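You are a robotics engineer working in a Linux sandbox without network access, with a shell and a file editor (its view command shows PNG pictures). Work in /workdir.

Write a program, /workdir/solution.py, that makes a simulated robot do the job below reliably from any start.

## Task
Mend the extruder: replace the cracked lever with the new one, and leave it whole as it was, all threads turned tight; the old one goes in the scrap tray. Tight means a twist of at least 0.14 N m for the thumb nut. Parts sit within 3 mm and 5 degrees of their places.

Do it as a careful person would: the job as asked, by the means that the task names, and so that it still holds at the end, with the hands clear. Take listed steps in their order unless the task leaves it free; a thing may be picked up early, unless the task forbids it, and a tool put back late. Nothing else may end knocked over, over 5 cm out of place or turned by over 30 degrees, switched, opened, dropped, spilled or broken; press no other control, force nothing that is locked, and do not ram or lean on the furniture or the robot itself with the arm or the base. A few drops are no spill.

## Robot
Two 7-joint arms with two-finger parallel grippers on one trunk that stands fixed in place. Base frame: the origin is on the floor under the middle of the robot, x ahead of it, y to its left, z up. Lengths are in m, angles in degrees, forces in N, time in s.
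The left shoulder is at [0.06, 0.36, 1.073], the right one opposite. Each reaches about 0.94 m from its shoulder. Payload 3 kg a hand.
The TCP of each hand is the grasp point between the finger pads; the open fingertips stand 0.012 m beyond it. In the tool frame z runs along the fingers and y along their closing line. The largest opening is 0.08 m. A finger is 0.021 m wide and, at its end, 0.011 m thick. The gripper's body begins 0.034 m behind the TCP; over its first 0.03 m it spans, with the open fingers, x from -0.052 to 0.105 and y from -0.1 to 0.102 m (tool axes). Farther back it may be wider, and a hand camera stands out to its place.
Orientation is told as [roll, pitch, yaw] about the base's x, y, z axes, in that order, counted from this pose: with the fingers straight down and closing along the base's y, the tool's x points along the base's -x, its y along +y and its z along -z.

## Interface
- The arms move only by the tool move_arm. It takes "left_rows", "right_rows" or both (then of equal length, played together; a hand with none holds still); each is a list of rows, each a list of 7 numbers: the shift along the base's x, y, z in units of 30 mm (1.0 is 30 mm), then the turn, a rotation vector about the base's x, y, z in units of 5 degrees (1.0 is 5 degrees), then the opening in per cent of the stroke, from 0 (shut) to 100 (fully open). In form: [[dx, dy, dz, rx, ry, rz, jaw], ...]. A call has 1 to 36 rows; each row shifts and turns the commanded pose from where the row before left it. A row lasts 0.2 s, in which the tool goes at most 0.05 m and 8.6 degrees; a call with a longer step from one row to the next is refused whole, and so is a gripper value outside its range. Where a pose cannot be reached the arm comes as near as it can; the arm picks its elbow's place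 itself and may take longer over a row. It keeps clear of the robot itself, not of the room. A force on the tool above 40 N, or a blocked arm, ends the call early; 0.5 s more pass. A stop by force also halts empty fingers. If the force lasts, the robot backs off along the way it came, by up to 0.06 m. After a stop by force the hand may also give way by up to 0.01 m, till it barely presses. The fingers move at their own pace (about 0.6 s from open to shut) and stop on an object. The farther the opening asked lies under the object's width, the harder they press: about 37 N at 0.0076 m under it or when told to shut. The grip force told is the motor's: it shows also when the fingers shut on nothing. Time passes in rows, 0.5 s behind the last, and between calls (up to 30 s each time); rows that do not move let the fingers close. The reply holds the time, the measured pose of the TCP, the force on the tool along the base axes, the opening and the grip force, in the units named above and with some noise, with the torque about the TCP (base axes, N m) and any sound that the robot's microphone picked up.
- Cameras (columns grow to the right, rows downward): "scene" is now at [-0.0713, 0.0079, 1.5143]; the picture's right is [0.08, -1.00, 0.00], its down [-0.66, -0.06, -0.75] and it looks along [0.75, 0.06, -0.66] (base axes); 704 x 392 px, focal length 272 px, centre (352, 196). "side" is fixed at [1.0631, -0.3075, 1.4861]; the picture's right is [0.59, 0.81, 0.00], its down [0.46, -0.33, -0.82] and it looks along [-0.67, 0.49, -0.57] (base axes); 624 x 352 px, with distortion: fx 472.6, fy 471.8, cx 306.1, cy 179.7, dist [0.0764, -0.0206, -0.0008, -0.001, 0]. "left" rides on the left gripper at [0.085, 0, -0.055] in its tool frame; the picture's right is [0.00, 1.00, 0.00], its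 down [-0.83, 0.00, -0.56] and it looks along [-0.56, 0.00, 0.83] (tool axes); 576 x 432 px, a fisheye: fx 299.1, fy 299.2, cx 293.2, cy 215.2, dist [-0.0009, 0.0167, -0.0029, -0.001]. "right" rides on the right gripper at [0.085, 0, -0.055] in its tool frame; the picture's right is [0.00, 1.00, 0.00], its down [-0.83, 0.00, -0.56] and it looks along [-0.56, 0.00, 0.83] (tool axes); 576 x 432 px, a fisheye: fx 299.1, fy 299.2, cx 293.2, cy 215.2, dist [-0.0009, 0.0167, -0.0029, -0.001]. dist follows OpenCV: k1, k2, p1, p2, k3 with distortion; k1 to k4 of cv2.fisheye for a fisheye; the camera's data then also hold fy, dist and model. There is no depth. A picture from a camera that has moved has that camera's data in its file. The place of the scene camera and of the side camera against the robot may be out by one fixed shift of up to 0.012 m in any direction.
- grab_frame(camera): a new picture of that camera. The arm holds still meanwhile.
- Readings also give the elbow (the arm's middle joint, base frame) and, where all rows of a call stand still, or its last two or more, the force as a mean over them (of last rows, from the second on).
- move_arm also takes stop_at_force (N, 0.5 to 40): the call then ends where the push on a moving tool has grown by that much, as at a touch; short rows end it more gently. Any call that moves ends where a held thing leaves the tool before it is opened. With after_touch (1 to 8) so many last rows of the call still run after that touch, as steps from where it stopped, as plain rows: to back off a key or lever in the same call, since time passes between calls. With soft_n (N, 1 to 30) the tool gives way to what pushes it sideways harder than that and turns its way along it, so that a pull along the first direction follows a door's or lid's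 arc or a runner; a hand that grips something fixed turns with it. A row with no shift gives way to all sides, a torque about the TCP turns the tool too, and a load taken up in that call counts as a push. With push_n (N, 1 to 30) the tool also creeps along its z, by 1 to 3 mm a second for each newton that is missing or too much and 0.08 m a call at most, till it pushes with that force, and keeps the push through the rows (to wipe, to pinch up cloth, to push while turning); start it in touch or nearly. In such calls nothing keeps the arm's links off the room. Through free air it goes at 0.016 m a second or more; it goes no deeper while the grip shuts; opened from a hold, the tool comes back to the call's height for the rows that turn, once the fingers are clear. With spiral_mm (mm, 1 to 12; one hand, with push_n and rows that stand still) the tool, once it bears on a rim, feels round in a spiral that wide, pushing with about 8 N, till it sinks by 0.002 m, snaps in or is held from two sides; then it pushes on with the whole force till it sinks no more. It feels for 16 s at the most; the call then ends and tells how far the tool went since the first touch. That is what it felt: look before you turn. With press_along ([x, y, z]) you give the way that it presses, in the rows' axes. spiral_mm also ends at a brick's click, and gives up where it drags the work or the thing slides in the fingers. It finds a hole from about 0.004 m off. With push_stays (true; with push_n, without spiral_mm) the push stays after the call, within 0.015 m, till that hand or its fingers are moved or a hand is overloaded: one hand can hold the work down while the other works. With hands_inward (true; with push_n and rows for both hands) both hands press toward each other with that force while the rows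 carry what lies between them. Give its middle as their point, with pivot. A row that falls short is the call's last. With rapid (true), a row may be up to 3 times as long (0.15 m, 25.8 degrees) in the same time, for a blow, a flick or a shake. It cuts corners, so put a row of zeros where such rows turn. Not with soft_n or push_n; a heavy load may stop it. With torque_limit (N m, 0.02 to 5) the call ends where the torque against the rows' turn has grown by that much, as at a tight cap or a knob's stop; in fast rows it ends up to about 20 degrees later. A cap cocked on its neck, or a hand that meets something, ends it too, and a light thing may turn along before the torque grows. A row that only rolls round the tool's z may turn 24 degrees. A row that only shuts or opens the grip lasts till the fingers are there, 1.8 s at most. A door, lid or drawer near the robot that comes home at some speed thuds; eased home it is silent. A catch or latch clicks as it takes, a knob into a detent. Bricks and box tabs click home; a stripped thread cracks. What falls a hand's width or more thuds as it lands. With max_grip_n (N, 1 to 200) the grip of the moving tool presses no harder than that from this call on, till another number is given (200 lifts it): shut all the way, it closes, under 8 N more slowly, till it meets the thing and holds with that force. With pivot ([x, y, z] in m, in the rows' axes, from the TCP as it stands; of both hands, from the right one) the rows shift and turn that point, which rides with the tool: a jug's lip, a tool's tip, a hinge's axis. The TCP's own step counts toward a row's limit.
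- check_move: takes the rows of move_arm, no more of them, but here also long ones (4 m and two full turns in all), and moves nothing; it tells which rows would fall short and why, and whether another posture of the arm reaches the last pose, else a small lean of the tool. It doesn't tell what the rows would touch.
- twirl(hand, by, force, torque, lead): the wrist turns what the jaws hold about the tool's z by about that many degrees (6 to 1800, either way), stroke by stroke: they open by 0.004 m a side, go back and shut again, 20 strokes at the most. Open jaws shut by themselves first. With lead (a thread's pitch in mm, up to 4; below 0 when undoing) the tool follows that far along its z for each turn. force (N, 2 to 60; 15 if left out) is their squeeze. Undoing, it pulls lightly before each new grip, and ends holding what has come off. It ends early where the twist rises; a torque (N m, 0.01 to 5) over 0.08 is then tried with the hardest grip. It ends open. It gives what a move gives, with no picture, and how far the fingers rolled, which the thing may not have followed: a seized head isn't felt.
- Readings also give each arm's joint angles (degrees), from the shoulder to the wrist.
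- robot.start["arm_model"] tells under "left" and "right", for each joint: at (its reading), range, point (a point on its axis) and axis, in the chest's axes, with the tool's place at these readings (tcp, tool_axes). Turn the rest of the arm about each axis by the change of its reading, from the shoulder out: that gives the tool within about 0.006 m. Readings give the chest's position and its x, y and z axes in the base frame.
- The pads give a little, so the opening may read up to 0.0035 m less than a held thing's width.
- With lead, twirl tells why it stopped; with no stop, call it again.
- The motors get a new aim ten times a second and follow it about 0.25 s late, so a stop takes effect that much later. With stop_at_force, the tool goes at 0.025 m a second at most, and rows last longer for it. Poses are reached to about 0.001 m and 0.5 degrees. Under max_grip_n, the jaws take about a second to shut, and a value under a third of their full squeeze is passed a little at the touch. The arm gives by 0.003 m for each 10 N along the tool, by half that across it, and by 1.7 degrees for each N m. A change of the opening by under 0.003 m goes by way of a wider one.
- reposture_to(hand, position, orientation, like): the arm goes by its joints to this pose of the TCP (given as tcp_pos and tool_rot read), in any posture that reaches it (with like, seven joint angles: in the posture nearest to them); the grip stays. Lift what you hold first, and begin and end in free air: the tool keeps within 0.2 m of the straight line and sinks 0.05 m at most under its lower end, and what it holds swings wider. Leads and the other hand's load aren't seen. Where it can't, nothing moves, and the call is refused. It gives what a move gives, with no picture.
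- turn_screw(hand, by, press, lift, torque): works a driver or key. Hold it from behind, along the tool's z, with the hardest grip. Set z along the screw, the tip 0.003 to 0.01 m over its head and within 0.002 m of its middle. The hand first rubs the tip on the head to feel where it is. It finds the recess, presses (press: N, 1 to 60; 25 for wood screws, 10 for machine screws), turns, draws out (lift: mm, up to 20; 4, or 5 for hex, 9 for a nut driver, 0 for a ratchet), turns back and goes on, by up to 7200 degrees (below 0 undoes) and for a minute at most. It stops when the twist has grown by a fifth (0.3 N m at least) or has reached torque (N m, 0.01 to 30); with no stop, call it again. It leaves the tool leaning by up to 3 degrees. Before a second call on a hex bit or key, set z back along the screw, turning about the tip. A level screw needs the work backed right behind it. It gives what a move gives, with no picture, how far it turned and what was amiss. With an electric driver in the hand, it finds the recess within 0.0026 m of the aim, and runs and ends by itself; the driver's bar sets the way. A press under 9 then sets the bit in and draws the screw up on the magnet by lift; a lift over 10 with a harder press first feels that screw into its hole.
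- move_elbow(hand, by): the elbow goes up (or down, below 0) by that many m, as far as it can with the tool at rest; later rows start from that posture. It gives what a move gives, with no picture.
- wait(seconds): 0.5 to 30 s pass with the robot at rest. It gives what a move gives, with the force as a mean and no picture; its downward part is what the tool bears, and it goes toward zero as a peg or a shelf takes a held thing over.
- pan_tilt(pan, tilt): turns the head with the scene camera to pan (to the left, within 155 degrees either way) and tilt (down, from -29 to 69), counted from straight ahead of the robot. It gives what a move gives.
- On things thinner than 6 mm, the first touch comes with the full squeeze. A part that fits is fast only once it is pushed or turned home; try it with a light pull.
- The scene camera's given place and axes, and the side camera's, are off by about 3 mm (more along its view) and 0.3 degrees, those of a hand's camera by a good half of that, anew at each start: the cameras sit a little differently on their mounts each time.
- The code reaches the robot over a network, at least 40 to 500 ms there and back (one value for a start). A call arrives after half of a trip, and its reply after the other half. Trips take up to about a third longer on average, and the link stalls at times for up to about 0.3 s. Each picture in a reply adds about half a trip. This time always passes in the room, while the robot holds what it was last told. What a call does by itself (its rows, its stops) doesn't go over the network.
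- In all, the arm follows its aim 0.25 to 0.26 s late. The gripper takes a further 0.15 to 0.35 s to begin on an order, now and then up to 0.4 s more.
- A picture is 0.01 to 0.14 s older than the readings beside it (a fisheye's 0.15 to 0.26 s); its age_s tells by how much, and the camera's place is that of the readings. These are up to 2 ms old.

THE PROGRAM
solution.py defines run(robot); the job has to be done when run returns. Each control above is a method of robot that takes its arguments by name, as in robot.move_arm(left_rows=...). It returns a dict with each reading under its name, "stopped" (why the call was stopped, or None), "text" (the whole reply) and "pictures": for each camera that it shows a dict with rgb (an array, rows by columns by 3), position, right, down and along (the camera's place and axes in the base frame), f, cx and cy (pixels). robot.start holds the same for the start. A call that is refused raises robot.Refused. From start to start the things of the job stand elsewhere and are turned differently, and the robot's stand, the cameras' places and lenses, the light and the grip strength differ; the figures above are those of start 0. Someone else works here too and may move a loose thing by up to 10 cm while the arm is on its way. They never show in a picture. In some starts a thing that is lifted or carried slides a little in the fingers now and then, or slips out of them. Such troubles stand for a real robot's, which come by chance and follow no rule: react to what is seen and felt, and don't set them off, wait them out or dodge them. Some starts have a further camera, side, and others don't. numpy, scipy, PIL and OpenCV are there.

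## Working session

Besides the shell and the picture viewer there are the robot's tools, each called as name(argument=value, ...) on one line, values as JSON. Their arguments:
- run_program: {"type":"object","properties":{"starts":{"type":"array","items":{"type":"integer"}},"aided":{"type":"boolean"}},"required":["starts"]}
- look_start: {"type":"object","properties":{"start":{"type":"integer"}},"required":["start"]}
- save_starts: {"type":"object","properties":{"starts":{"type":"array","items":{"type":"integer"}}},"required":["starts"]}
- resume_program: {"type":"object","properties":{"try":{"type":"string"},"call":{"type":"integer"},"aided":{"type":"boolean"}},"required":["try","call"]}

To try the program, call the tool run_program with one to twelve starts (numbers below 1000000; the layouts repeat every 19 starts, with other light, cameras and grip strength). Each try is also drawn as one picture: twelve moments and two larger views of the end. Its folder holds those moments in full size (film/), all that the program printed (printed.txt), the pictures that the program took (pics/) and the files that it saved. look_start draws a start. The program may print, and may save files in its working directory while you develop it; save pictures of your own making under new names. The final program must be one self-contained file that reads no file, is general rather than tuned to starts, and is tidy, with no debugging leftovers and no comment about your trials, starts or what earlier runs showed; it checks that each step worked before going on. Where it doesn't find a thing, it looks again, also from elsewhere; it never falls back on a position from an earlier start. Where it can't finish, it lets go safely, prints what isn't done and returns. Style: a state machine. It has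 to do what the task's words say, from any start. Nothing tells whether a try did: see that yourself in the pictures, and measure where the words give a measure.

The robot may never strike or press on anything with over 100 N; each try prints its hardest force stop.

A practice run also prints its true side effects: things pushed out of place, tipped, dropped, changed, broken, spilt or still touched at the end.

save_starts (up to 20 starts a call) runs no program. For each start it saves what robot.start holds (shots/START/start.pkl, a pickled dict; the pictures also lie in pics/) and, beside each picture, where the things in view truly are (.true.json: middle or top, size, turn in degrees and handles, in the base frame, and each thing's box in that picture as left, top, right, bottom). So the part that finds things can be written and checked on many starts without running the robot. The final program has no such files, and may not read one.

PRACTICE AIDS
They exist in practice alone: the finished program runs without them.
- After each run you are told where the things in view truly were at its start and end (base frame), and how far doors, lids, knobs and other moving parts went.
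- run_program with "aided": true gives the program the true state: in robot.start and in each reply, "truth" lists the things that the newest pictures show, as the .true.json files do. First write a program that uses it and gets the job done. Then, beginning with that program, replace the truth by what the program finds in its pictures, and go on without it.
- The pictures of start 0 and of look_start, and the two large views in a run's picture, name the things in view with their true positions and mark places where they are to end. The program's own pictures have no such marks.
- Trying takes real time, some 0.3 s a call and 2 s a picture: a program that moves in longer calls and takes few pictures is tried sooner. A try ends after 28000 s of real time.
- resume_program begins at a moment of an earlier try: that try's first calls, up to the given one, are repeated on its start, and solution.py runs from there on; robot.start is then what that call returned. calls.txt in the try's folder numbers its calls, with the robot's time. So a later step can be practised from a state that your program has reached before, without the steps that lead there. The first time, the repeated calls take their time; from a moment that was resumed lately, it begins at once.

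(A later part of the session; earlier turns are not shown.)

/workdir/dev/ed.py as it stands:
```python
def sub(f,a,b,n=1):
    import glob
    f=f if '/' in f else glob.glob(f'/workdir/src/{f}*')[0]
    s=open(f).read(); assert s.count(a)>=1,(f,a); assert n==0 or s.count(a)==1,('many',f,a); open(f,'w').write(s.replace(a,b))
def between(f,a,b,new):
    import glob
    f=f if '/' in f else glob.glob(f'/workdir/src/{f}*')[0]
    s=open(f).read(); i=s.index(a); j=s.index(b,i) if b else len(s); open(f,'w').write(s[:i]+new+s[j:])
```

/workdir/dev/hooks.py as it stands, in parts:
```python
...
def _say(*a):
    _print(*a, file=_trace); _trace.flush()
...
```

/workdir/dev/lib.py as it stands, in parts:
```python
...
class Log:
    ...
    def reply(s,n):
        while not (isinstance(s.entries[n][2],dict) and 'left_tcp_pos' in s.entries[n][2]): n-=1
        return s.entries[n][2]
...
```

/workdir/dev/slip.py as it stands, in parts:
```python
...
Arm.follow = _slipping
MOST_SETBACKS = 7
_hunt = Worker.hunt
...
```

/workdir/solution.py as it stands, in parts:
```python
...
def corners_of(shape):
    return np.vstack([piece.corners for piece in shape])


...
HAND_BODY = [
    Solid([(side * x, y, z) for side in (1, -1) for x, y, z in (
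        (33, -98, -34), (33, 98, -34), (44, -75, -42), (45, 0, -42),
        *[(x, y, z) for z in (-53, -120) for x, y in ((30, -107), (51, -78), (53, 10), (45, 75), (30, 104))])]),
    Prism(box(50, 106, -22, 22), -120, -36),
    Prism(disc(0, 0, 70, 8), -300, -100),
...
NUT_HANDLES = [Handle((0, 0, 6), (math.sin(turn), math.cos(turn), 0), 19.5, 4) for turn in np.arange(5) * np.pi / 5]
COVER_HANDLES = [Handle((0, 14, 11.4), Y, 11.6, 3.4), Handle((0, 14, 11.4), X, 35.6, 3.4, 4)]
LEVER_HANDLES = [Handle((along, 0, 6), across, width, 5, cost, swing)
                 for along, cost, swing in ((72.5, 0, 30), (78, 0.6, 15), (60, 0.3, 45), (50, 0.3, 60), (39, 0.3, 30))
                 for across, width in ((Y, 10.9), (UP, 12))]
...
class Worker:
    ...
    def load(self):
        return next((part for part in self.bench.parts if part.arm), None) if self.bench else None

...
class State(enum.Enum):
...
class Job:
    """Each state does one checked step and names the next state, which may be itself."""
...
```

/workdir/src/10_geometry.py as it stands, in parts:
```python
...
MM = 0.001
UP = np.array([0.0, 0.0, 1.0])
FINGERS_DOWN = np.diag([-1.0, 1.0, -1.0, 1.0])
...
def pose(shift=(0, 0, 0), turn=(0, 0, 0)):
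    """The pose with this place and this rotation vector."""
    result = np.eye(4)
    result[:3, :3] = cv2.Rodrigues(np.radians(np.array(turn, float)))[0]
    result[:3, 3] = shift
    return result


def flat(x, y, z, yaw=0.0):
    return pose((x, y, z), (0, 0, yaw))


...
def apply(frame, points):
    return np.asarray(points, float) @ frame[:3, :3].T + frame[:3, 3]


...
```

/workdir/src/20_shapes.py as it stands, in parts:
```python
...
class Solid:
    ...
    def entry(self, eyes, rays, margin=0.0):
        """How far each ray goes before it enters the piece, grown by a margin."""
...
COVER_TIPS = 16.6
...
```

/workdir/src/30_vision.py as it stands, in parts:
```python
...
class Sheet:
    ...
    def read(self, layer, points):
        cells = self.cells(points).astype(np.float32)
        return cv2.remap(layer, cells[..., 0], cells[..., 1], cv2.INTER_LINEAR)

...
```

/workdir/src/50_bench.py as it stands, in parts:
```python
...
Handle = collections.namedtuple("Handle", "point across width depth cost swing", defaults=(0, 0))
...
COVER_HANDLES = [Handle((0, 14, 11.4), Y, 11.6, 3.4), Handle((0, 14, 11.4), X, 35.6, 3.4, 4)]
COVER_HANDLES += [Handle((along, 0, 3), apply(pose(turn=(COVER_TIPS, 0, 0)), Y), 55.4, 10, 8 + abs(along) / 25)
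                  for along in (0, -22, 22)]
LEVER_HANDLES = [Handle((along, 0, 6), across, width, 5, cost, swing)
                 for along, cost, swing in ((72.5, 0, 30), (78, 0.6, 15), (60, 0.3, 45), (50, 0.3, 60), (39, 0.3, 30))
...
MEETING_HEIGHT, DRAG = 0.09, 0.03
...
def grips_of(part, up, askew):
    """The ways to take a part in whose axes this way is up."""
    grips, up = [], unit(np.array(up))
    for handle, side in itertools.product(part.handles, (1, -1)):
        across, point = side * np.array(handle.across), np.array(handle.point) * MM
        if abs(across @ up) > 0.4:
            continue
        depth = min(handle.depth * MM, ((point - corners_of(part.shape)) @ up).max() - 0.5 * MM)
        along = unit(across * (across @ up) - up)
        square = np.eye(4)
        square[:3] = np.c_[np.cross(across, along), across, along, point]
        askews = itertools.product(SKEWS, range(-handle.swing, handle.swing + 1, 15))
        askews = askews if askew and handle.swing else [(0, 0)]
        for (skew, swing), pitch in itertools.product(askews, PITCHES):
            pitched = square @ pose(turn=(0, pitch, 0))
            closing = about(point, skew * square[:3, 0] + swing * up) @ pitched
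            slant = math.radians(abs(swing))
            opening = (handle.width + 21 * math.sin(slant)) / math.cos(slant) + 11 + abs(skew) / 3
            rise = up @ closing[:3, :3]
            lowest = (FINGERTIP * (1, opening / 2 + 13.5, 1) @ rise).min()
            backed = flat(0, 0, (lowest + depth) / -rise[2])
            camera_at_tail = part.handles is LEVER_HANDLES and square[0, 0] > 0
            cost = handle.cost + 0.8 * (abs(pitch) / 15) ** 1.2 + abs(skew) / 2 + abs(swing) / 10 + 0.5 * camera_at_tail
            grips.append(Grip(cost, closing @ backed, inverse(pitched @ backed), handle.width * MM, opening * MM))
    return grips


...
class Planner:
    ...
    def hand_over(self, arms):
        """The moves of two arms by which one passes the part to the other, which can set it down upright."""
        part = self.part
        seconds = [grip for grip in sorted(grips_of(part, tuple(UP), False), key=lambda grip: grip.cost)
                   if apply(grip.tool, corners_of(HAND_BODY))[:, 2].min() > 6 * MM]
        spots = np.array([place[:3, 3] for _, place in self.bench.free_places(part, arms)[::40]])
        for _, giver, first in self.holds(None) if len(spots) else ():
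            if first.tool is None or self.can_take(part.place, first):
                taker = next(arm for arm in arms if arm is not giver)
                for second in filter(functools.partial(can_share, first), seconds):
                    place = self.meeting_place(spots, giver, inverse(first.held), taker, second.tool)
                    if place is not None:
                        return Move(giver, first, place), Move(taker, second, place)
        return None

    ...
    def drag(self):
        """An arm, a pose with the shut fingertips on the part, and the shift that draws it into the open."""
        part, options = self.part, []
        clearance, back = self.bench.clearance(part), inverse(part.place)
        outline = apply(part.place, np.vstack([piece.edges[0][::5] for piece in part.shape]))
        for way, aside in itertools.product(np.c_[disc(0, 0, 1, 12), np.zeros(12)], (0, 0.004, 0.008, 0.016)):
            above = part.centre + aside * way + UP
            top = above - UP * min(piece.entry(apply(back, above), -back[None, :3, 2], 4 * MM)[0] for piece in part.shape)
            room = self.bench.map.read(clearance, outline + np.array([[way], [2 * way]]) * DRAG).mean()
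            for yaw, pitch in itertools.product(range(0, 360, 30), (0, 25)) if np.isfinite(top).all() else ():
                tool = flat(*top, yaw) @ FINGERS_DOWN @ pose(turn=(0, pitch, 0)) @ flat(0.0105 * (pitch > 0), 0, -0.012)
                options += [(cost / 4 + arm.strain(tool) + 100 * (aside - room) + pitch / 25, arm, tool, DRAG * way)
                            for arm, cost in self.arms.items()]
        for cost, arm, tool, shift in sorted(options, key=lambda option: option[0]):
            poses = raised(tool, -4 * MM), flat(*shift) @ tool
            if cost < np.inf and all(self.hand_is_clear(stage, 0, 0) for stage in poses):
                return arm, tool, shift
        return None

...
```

```bash
cd /workdir; cat > /tmp/e.py <<'EOF'
exec(open('dev/ed.py').read())
sub('50','''COVER_HANDLES += [Handle((along, 0, 3), apply(pose(turn=(COVER_TIPS, 0, 0)), Y), 55.4, 10, 8 + abs(along) / 25)
                  for along in (0, -22, 22)]
''','''COVER_HANDLES += [Handle((along, 0, 3), apply(pose(turn=(tipped, 0, 0)), Y), 55.7, 10, 8 + abs(along) / 25)
                  for along in (0, -22, 22) for tipped in (0, COVER_TIPS)]
''')
sub('50','''        if abs(across @ up) > 0.4:
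            continue
''','''        if abs(across @ up) > 0.4 or any(0 < piece.entry(point, up[None])[0] < np.inf for piece in part.shape):
            continue
''')
sub('50','''            cost = handle.cost + 0.8 * (abs(pitch) / 15) ** 1.2 + abs(skew) / 2 + abs(swing) / 10 + 0.5 * camera_at_tail
''','''            cost = handle.cost + 10 * abs(across @ up) + 0.5 * camera_at_tail
            cost += 0.8 * (abs(pitch) / 15) ** 1.2 + abs(skew) / 2 + abs(swing) / 10
''')
sub('50','''            top = above - UP * min(piece.entry(apply(back, above), -back[None, :3, 2], 4 * MM)[0] for piece in part.shape)
            room = self.bench.map.read(clearance, outline + np.array([[way], [2 * way]]) * DRAG).mean()
            for yaw, pitch in itertools.product(range(0, 360, 30), (0, 25)) if np.isfinite(top).all() else ():
                tool = flat(*top, yaw) @ FINGERS_DOWN @ pose(turn=(0, pitch, 0)) @ flat(0.0105 * (pitch > 0), 0, -0.012)
''','''            drop = min(piece.entry(apply(back, above), -back[None, :3, 2], 4 * MM)[0] for piece in part.shape)
            room = self.bench.map.read(clearance, outline + np.array([[way], [2 * way]]) * DRAG).mean()
            for yaw, pitch in itertools.product(range(0, 360, 30), (0, 25)) if drop < np.inf else ():
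                tip = flat(*above - drop * UP, yaw) @ FINGERS_DOWN @ pose(turn=(0, pitch, 0))
                tool = tip @ flat(0.0105 * (pitch > 0), 0, -0.012)
''')
EOF
python3 /tmp/e.py; time python3 dev/t26.py 2>&1 | tail -50; head -20 runs/019_start41/calls.txt; grep -n "^#1[34] \|^#162 \|^#144 " runs/019_start41/trace.txt | cut -c1-150; grep -n "^ *1[34]\b\|^ *162\b\|^ *144\b" runs/019_start41/calls.txt
```

```text
3 cover 163.4
  direct None 0.9s
  hand over 0.4s
      left [-2.  1. -2.] z[ 0.37 -0.26  0.89] x[-0.9 -0.1  0.4] at [0.679 0.129 1.049] z [-0.3  -0.81 -0.5 ] [68.19  0.61]
      right [-21.  -8.  29.] z[ 0.62  0.23 -0.76] x[ 0.8 -0.2  0.6] at [0.667 0.096 1.064] z [ 0.3   0.81 -0.5 ] [-80.65   0.56]
6 cover 170
  direct None 0.7s
  hand over 0.5s
      right [ -5.   0. -10.] z[0.37 0.   0.93] x[ 0.9  0.  -0.4] at [0.679 0.074 1.064] z [ 0.    0.87 -0.5 ] [-94.29   0.6 ]
      left [-32.   0.  16.] z[ 0.62  0.   -0.79] x[0.8 0.  0.6] at [0.679 0.104 1.087] z [-0.   -0.87 -0.5 ] [-101.3     0.56]
10 cover 212
  direct None 0.2s
  hand over 0.3s
  drag 0.8s ('right', array([ 0.725, -0.02 ,  0.946]), (array([0., 0., 0.]), 90.0), array([-0.03,  0.  ,  0.  ]))
9 cover 163.4
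  direct None 0.4s
  hand over 0.4s
      left [ 2.  1. -2.] z[-0.37 -0.26  0.89] x[-0.9  0.1 -0.4] at [0.699 0.164 1.064] z [-0.   -0.87 -0.5 ] [-103.86    0.57]
      right [21. -8. 29.] z[-0.62  0.23 -0.76] x[-0.8 -0.2  0.6] at [0.699 0.129 1.078] z [-0.    0.87 -0.5 ] [-92.65   0.64]
8 nut 90
  direct (np.float64(13.4), 'left', '[ 0.  8. 10.] z[ 0.   -0.87 -0.5 ] x[ 0.   0.5 -0.9]', 35) 0.8s
7 old -90
  direct None 5.4s
  hand over 5.6s
  drag 1.0s ('left', array([0.586, 0.063, 0.935]), (array([-0., 25.,  0.]), -120.00000000000004), array([-0.026,  0.015,  0.   ]))
9 new -90
  direct None 3.7s
  hand over 0.6s
      left [ 77. -10.   6.] z[-0.37  0.93  0.  ] x[-0.9 -0.4  0. ] at [ 0.561 -0.03   1.046] z [ 0.26 -0.71 -0.66] [-178.75    0.45]
      right [17. -3. 16.] z[ 0.37  0.   -0.93] x[-0.9  0.  -0.4] at [ 0.618 -0.052  1.048] z [-0.26  0.71 -0.66] [-175.52    0.56]
9 new 180
  direct None 4.6s
  hand over 0.5s
      left [77.  0. -4.] z[-0.37  0.    0.93] x[0.9 0.  0.4] at [0.651 0.169 1.095] z [-0.3  -0.81 -0.5 ] [66.46  0.59]
      right [48.  0. 17.] z[-0.62  0.   -0.79] x[-0.8  0.   0.6] at [0.645 0.153 1.064] z [ 0.3   0.81 -0.5 ] [-76.7    0.58]
1 4.4 s move_arm
2 7.2 s move_arm
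3 8.4 s wait
4 8.6 s grab_frame
5 9.6 s move_arm
6 12.4 s move_arm
7 13.6 s wait
8 13.8 s grab_frame
9 16.6 s move_arm
10 17.8 s wait
11 17.9 s grab_frame
12 18.9 s move_arm
13 21.5 s move_arm
14 22.7 s wait
15 22.9 s grab_frame
16 25.5 s move_arm
17 26.6 s wait
18 26.8 s grab_frame
19 30.0 s move_arm
20 31.1 s wait
16:#13 21.5 L go<travel<view n9 d[10.51  8.79 10.14] r-37 | [ 597.6  -20.7 1041.1] [-19.9, 0.1, -140.3] F[-0.2, 0.9, 0.1] T0.0 g80.1/0 j3 34 j7 -93
173:#144 252.3 L carry<hover<carry_out n7 d[ 65.78  82.03 -13.79] r0 | [670.3  84.2 996. ] [0.2, -0.1, -135.1] F[-1.0, -0.1, -0.9] T0.0 g12.5/0 j3 35 
191:#162  L look<view<view_by_any_arm
13:13 21.5 s move_arm
14:14 22.7 s wait
144:144 252.3 s move_arm
162:162 288.4 s grab_frame
real	0m28.324s
user	0m26.713s
sys	0m1.236s
```

```bash
cd /workdir; cat > /tmp/e.py <<'EOF'
exec(open('dev/ed.py').read())
sub('50','''                   if apply(grip.tool, corners_of(HAND_BODY))[:, 2].min() > 6 * MM]
''','''                   if abs(grip.tool[2, 1]) < 0.1 and apply(grip.tool, corners_of(HAND_BODY))[:, 2].min() > 6 * MM]
''')
EOF
python3 /tmp/e.py; time python3 dev/t26.py 2>&1 | head -20
cat > dev/states.py <<'EOF'

# ===== practice-only: saves the job's state before each step, and takes it up again =====
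import io as _io, os as _os, base64 as _b64, zlib as _zlib
_SAVED = globals().get('_SAVED')
def _globals_by_id():
    return {id(v): k for k, v in globals().items() if isinstance(v, type) and v.__module__ == Job.__module__ or (k.isupper() and isinstance(v, (list, tuple)) and v and not k.startswith('_'))}
def _dump(job, state):
    names, out = _globals_by_id(), _io.BytesIO()
    class P(_pickle.Pickler):
        def persistent_id(s, o):
            if o is job.robot: return 'robot'
            if isinstance(o, State): return 'State.' + o.name
            return names.get(id(o))
    replies = [a.reply for a in job.worker.arms]
    for a in job.worker.arms: a.reply = {k: v for k, v in a.reply.items() if k != 'pictures'}
    P(out).dump((job.__dict__, state))
    for a, r in zip(job.worker.arms, replies): a.reply = r
    _os.makedirs('states', exist_ok=True); open(f'state_{job.robot.n:04d}.bin', 'wb').write(_zlib.compress(out.getvalue()))
    _say(f'   saved at call {job.robot.n} before {state.name}')
def _load(text, robot):
    class U(_pickle.Unpickler):
        def persistent_load(s, name): return robot if name == 'robot' else eval(name)
    return U(_io.BytesIO(_zlib.decompress(_b64.b64decode(text)))).load()
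def _saving(state, f):
    def g(self):
        if getattr(self, '_pending', None):
            following, self._pending = self._pending, None; return following
        if self.bench and _sys._getframe(1).f_code.co_name == 'run': _dump(self, state)
        return f(self)
    return g
for _s in State:
    if _s is not State.DONE: setattr(Job, _s.name.lower(), _saving(_s, getattr(Job, _s.name.lower())))
if _SAVED:
    def _resumed_init(self, robot):
        global _JOB; _JOB = self
        d, state = _load(_SAVED, robot); self.__dict__.update(d); self._pending = state; robot.n = _CALL
        self.setbacks.clear(); self.worker.failures.clear()
        for part in self.bench.parts:
            part.handles = NUT_HANDLES if part in self.bench.nuts else COVER_HANDLES if part is self.bench.cover else part.handles if part is self.bench.tray else LEVER_HANDLES
    Job.__init__ = _resumed_init
EOF
cat > dev/resume.sh <<'EOF'
#!/bin/bash
# usage: resume.sh FOLDER CALL [extra hook]
cd /workdir; f=$(ls runs/$1*/state_$(printf %04d $2).bin)
{ cat src/*.py dev/hooks.py; [ -n "$3" ] && cat $3; echo "_CALL=$2"; echo "_SAVED='$(base64 -w0 $f)'"; cat dev/states.py; } > solution.py
python3 -c "import ast;ast.parse(open('solution.py').read())" && wc -lc solution.py
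EOF
chmod +x dev/resume.sh
cat > dev/build.sh <<'EOF'
#!/bin/bash
cd /workdir; cat src/*.py > solution.py
[ "$1" = dev ] && cat dev/hooks.py >> solution.py
[ -n "$2" ] && cat $2 dev/states.py >> solution.py
python3 -c "import ast;ast.parse(open('solution.py').read())" && wc -l solution.py
EOF
sed -i "s/_os.makedirs('states', exist_ok=True); //" dev/states.py
sed -i 's/^MOST_SETBACKS = 7/MOST_SETBACKS = 6/' dev/slip.py
dev/build.sh dev dev/slip.py
```

```text
3 cover 163.4
  direct None 0.9s
  hand over 0.5s
      left [20.  1. -2.] z[ 0.37 -0.26  0.89] x[-0.9 -0.1  0.4] at [0.679 0.129 1.035] z [ 0.   -0.86 -0.52] [63.18  0.54]
      right [-10.  14.  24.] z[ 0.62  0.   -0.79] x[0.8 0.  0.6] at [0.689 0.101 1.064] z [ 0.    0.86 -0.52] [-110.3     0.62]
6 cover 170
  direct None 0.7s
  hand over 0.5s
      right [ -5.   0. -10.] z[0.37 0.   0.93] x[ 0.9  0.  -0.4] at [0.679 0.074 1.064] z [ 0.    0.87 -0.5 ] [-94.29   0.6 ]
      left [-32.   0.  16.] z[ 0.62  0.   -0.79] x[0.8 0.  0.6] at [0.679 0.104 1.087] z [-0.   -0.87 -0.5 ] [-101.3     0.56]
10 cover 212
  direct None 0.2s
  hand over 0.3s
  drag 0.8s ('right', array([ 0.725, -0.02 ,  0.946]), (array([0., 0., 0.]), 90.0), array([-0.03,  0.  ,  0.  ]))
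9 cover 163.4
  direct None 0.4s
  hand over 0.4s
      right [-20.   1.  -2.] z[-0.37 -0.26  0.89] x[ 0.9 -0.1  0.4] at [0.715 0.116 1.035] z [ 0.    0.86 -0.52] [72.48  0.65]
      left [10. 14. 24.] z[-0.62  0.   -0.79] x[-0.8  0.   0.6] at [0.725 0.144 1.064] z [ 0.   -0.86 -0.52] [-120.27    0.59]
8 nut 90
2089 solution.py
real	0m28.011s
user	0m26.635s
sys	0m1.069s
```

run_program(starts=[41,45,47,49])

```text
start 41: the program ran to its end; ended at 812 s after 444 calls; force stops 0; side effects: none; picture: runs/021_start41/film.png
truly, at the start (base frame, m): new lever middle [0.469, -0.04, 0.906], turned -137.0 degrees; extruder cover middle [0.595, 0.013, 0.975], turned -135.0 degrees; thumb nut middle [0.605, 0.045, 0.979], turned -135.0 degrees; thumb nut middle [0.563, 0.003, 0.979], turned -135.0 degrees; cracked lever middle [0.592, -0.009, 0.96], turned -135.0 degrees; scrap tray top [0.55, -0.119, 0.904], turned 80.0 degrees; glass cleaner bottle trigger middle [0.807, -0.452, 1.08], turned to -0.0 degrees (shut 0.0, open 20.0); scrap tray middle [0.55, -0.119, 0.911], turned 80.0 degrees; cleaning cloth middle [0.725, -0.261, 0.901]; glass cleaner bottle middle [0.82, -0.424, 1.012], turned 65.0 degrees; printed cube middle [0.76, -0.103, 0.91], turned 13.0 degrees; printed cube middle [0.803, -0.145, 0.91], turned 50.0 degrees
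truly, at the end (base frame, m): new lever middle [0.592, -0.009, 0.96], turned -136.0 degrees; extruder cover middle [0.596, 0.012, 0.975], turned -135.0 degrees; drive gear middle [0.593, 0.016, 0.96], turned -135.0 degrees; thumb nut middle [0.605, 0.045, 0.979], turned -79.0 degrees; thumb nut middle [0.563, 0.003, 0.979], turned -80.0 degrees; cracked lever middle [0.549, -0.117, 0.91], turned -100.0 degrees; scrap tray top [0.55, -0.119, 0.904], turned 80.0 degrees
truly, parts that move: glass cleaner bottle trigger turns from 0 (shut) to 20 (open) degrees: -0 at the start, -0 to -0 on the way, -0 at the end
DROP #140 cover uv [-53.  -6.  96.]
  found #161 uv [-186.    4.    5.] lean 163 
DROP #249 cover uv [ 27. 124.  66.]
  found #270 uv [  2. 143.   8.] lean 0 
DROP #280 cover uv [ 1. 53. 84.]
  found #301 uv [ 0. 68.  8.] lean 0 
The extruder is mended.

start 45: the program ran to its end; ended at 320 s after 176 calls; force stops 0; side effects: none; picture: runs/021_start45/film.png
truly, at the start (base frame, m): new lever middle [0.711, 0.047, 0.906], turned -43.0 degrees; extruder cover middle [0.631, 0.119, 0.975], turned -135.0 degrees; thumb nut middle [0.641, 0.151, 0.979], turned -135.0 degrees; thumb nut middle [0.598, 0.109, 0.979], turned -135.0 degrees; cracked lever middle [0.627, 0.097, 0.96], turned -135.0 degrees; scrap tray top [0.547, 0.018, 0.904], turned -9.0 degrees; glass cleaner bottle trigger middle [0.843, -0.346, 1.08], turned to -0.0 degrees (shut 0.0, open 20.0); cleaning cloth middle [0.76, -0.155, 0.901]; glass cleaner bottle middle [0.856, -0.318, 1.012], turned 65.0 degrees; scrap tray middle [0.547, 0.018, 0.911], turned -9.0 degrees; printed cube middle [0.795, 0.004, 0.91], turned 13.0 degrees; printed cube middle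 [0.838, -0.039, 0.91], turned 50.0 degrees; printed knob middle [0.902, -0.088, 0.913], turned 87.0 degrees; printed block middle [0.919, -0.212, 0.917], turned -135.0 degrees; wing nut middle [0.979, -0.401, 1.117], turned -128.0 degrees; sanding block middle [0.863, 0.028, 0.915], turned -55.0 degrees
truly, at the end (base frame, m): new lever middle [0.711, 0.047, 0.906], turned -43.0 degrees; extruder cover middle [0.631, 0.118, 0.975], turned -135.0 degrees; drive gear middle [0.628, 0.122, 0.96], turned -135.0 degrees; thumb nut middle [0.68, 0.245, 0.906], turned 162.0 degrees; thumb nut middle [0.637, 0.136, 0.979], turned 133.0 degrees; cracked lever middle [0.627, 0.097, 0.96], turned -135.0 degrees; scrap tray top [0.547, 0.018, 0.904], turned -9.0 degrees; measuring jug middle [0.637, -0.65, 1.032], turned 15.0 degrees
truly, parts that move: glass cleaner bottle trigger turns from 0 (shut) to 20 (open) degrees: -0 at the start, -0 to -0 on the way, -0 at the end
DROP #121 thumb nut uv [-39.  -3. 100.]
  found #142 uv [-124.  -55.    4.] lean 12 
Setback (lift off the cover): stopped in row 6 (left hand): the force on the tool changed by as much as was as
Setback (lift off the cover): stopped in row 6 (left hand): the force on the tool changed by as much as was as
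Setback (lift off the cover): stopped in row 6 (left hand): the force on the tool changed by as much as was as
Setback (lift off the cover): stopped in row 6 (left hand): the force on the tool changed by as much as was as
Setback (lift off the cover): stopped in row 6 (left hand): the force on the tool changed by as much as was as
Setback (lift off the cover): stopped in row 6 (left hand): the force on the tool changed by as much as was as
Not done: put the cracked lever in the scrap tray; fit the new lever; refit the cover; tighten the thumb nuts;

start 47: the program ran to its end; ended at 937 s after 483 calls; force stops 0; side effects: spray was pushed out of place; picture: runs/021_start47/film.png
truly, at the start (base frame, m): new lever middle [0.58, 0.118, 0.906], turned -108.0 degrees; extruder cover middle [0.631, 0.048, 0.975], turned -135.0 degrees; drive gear middle [0.628, 0.051, 0.96], turned -135.0 degrees; thumb nut middle [0.641, 0.081, 0.979], turned -135.0 degrees; thumb nut middle [0.598, 0.038, 0.979], turned -135.0 degrees; cracked lever middle [0.627, 0.026, 0.96], turned -135.0 degrees; scrap tray top [0.639, -0.075, 0.904], turned -143.0 degrees; cleaning cloth middle [0.76, -0.226, 0.901]; glass cleaner bottle middle [0.856, -0.389, 1.012], turned 65.0 degrees; scrap tray middle [0.639, -0.075, 0.911], turned -143.0 degrees; printed cube middle [0.838, -0.11, 0.91], turned 50.0 degrees; printed cube middle [0.795, -0.067, 0.91], turned 13.0 degrees; printed block middle [0.919, -0.283, 0.917], turned -135.0 degrees; printed knob middle [0.902, -0.159, 0.913], turned 87.0 degrees; wing nut middle [0.979, -0.472, 1.117], turned -128.0 degrees; sanding block middle [0.863, -0.042, 0.915], turned -55.0 degrees
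truly, at the end (base frame, m): new lever middle [0.627, 0.026, 0.96], turned -136.0 degrees; extruder cover middle [0.631, 0.048, 0.975], turned -135.0 degrees; drive gear middle [0.628, 0.051, 0.96], turned -135.0 degrees; thumb nut middle [0.641, 0.081, 0.979], turned -20.0 degrees; thumb nut middle [0.598, 0.038, 0.979], turned -119.0 degrees; cracked lever middle [0.64, -0.071, 0.91], turned -143.0 degrees; scrap tray top [0.639, -0.075, 0.904], turned -143.0 degrees
truly, parts that move: middle right small parts cabinet drawer slides from 0 (shut) to 125 (open) mm: 0 at the start, 0 to 0 on the way, 0 at the end; bottom right small parts cabinet drawer slides from 0 (shut) to 125 (open) mm: 0 at the start, 0 to 0 on the way, 0 at the end
DROP #121 thumb nut uv [ 30. -16.  98.]
  found #166 uv [ 30. -16.  80.] lean 0 (30, -16, 73)
DROP #194 cover uv [-108.  -17.   81.]
  found #214 uv [-107.  -16.   14.] lean 12 
DROP #225 cracked lever uv [58. 64. 57.]
  found #243 uv [54. 60. 29.] lean 5 
DROP #251 cracked lever uv [54. 60. 48.]
  found #269 uv [54. 59. 29.] lean 5 
DROP #299 new lever uv [114. -42.  60.]
  found #319 uv [ 95. -51.  14.] lean 11 
The extruder is mended.

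start 49: the program ran to its end; ended at 981 s after 476 calls; force stops 0; side effects: sf nut1 on the floor; picture: runs/021_start49/film.png
truly, at the start (base frame, m): new lever middle [0.651, 0.08, 0.906], turned -44.0 degrees; extruder cover middle [0.595, 0.013, 0.975], turned -135.0 degrees; thumb nut middle [0.605, 0.045, 0.979], turned -135.0 degrees; thumb nut middle [0.563, 0.003, 0.979], turned -135.0 degrees; cracked lever middle [0.592, -0.009, 0.96], turned -135.0 degrees; scrap tray top [0.518, -0.084, 0.904], turned 83.0 degrees; scrap tray middle [0.518, -0.084, 0.911], turned 83.0 degrees; glass cleaner bottle trigger middle [0.807, -0.452, 1.08], turned to -0.0 degrees (shut 0.0, open 20.0); cleaning cloth middle [0.725, -0.261, 0.901]; printed cube middle [0.76, -0.102, 0.91], turned 13.0 degrees; printed cube middle [0.803, -0.145, 0.91], turned 50.0 degrees; glass cleaner bottle middle [0.82, -0.424, 1.012], turned 65.0 degrees; sanding block middle [0.827, -0.078, 0.915], turned -55.0 degrees; printed knob middle [0.866, -0.194, 0.913], turned 87.0 degrees
truly, at the end (base frame, m): new lever middle [0.592, -0.01, 0.96], turned -135.0 degrees; extruder cover middle [0.596, 0.013, 0.975], turned -135.0 degrees; drive gear middle [0.593, 0.016, 0.96], turned -135.0 degrees; thumb nut middle [0.625, 0.075, 0.91], turned -83.0 degrees; thumb nut middle [-0.212, 0.665, 0.01], turned -2.0 degrees; cracked lever middle [0.513, -0.082, 0.91], turned -93.0 degrees; scrap tray top [0.518, -0.084, 0.904], turned 83.0 degrees
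truly, parts that move: glass cleaner bottle trigger turns from 0 (shut) to 20 (open) degrees: -0 at the start, -0 to -0 on the way, -0 at the end
Setback (undo the thumb nuts): stopped in row 10 (left hand): the held thing left the tool; the commanded pose
  found #87 uv [-67. -23.  10.] lean 81 
DROP #132 thumb nut uv [-57. -29.  94.]
  found #227 uv [-35. 254.  19.] lean 101 
DROP #235 cover uv [ 4. 71. 84.]
  found #256 uv [ 58. 110.   6.] lean 163 
DROP #285 new lever uv [18. 13. 85.]
  found #304 uv [75. -0. 35.] lean 37 
Setback (tighten the thumb nuts): the fingers missed the thumb nut
Setback (tighten the thumb nuts): the fingers missed the thumb nut
Setback (tighten the thumb nuts): the thumb nut is not where it was
  found #412 uv [-66. -25.  10.] lean 80 
Setback (tighten the thumb nuts): the fingers missed the thumb nut
Setback (tighten the thumb nuts): the thumb nut is not where it was
  found #467 uv [-65. -24.  10.] lean 90 
Setback (tighten the thumb nuts): stopped in row 5 (left hand): the force on the tool changed by as much as wa
Not done: tighten the thumb nuts; inspect the work
```

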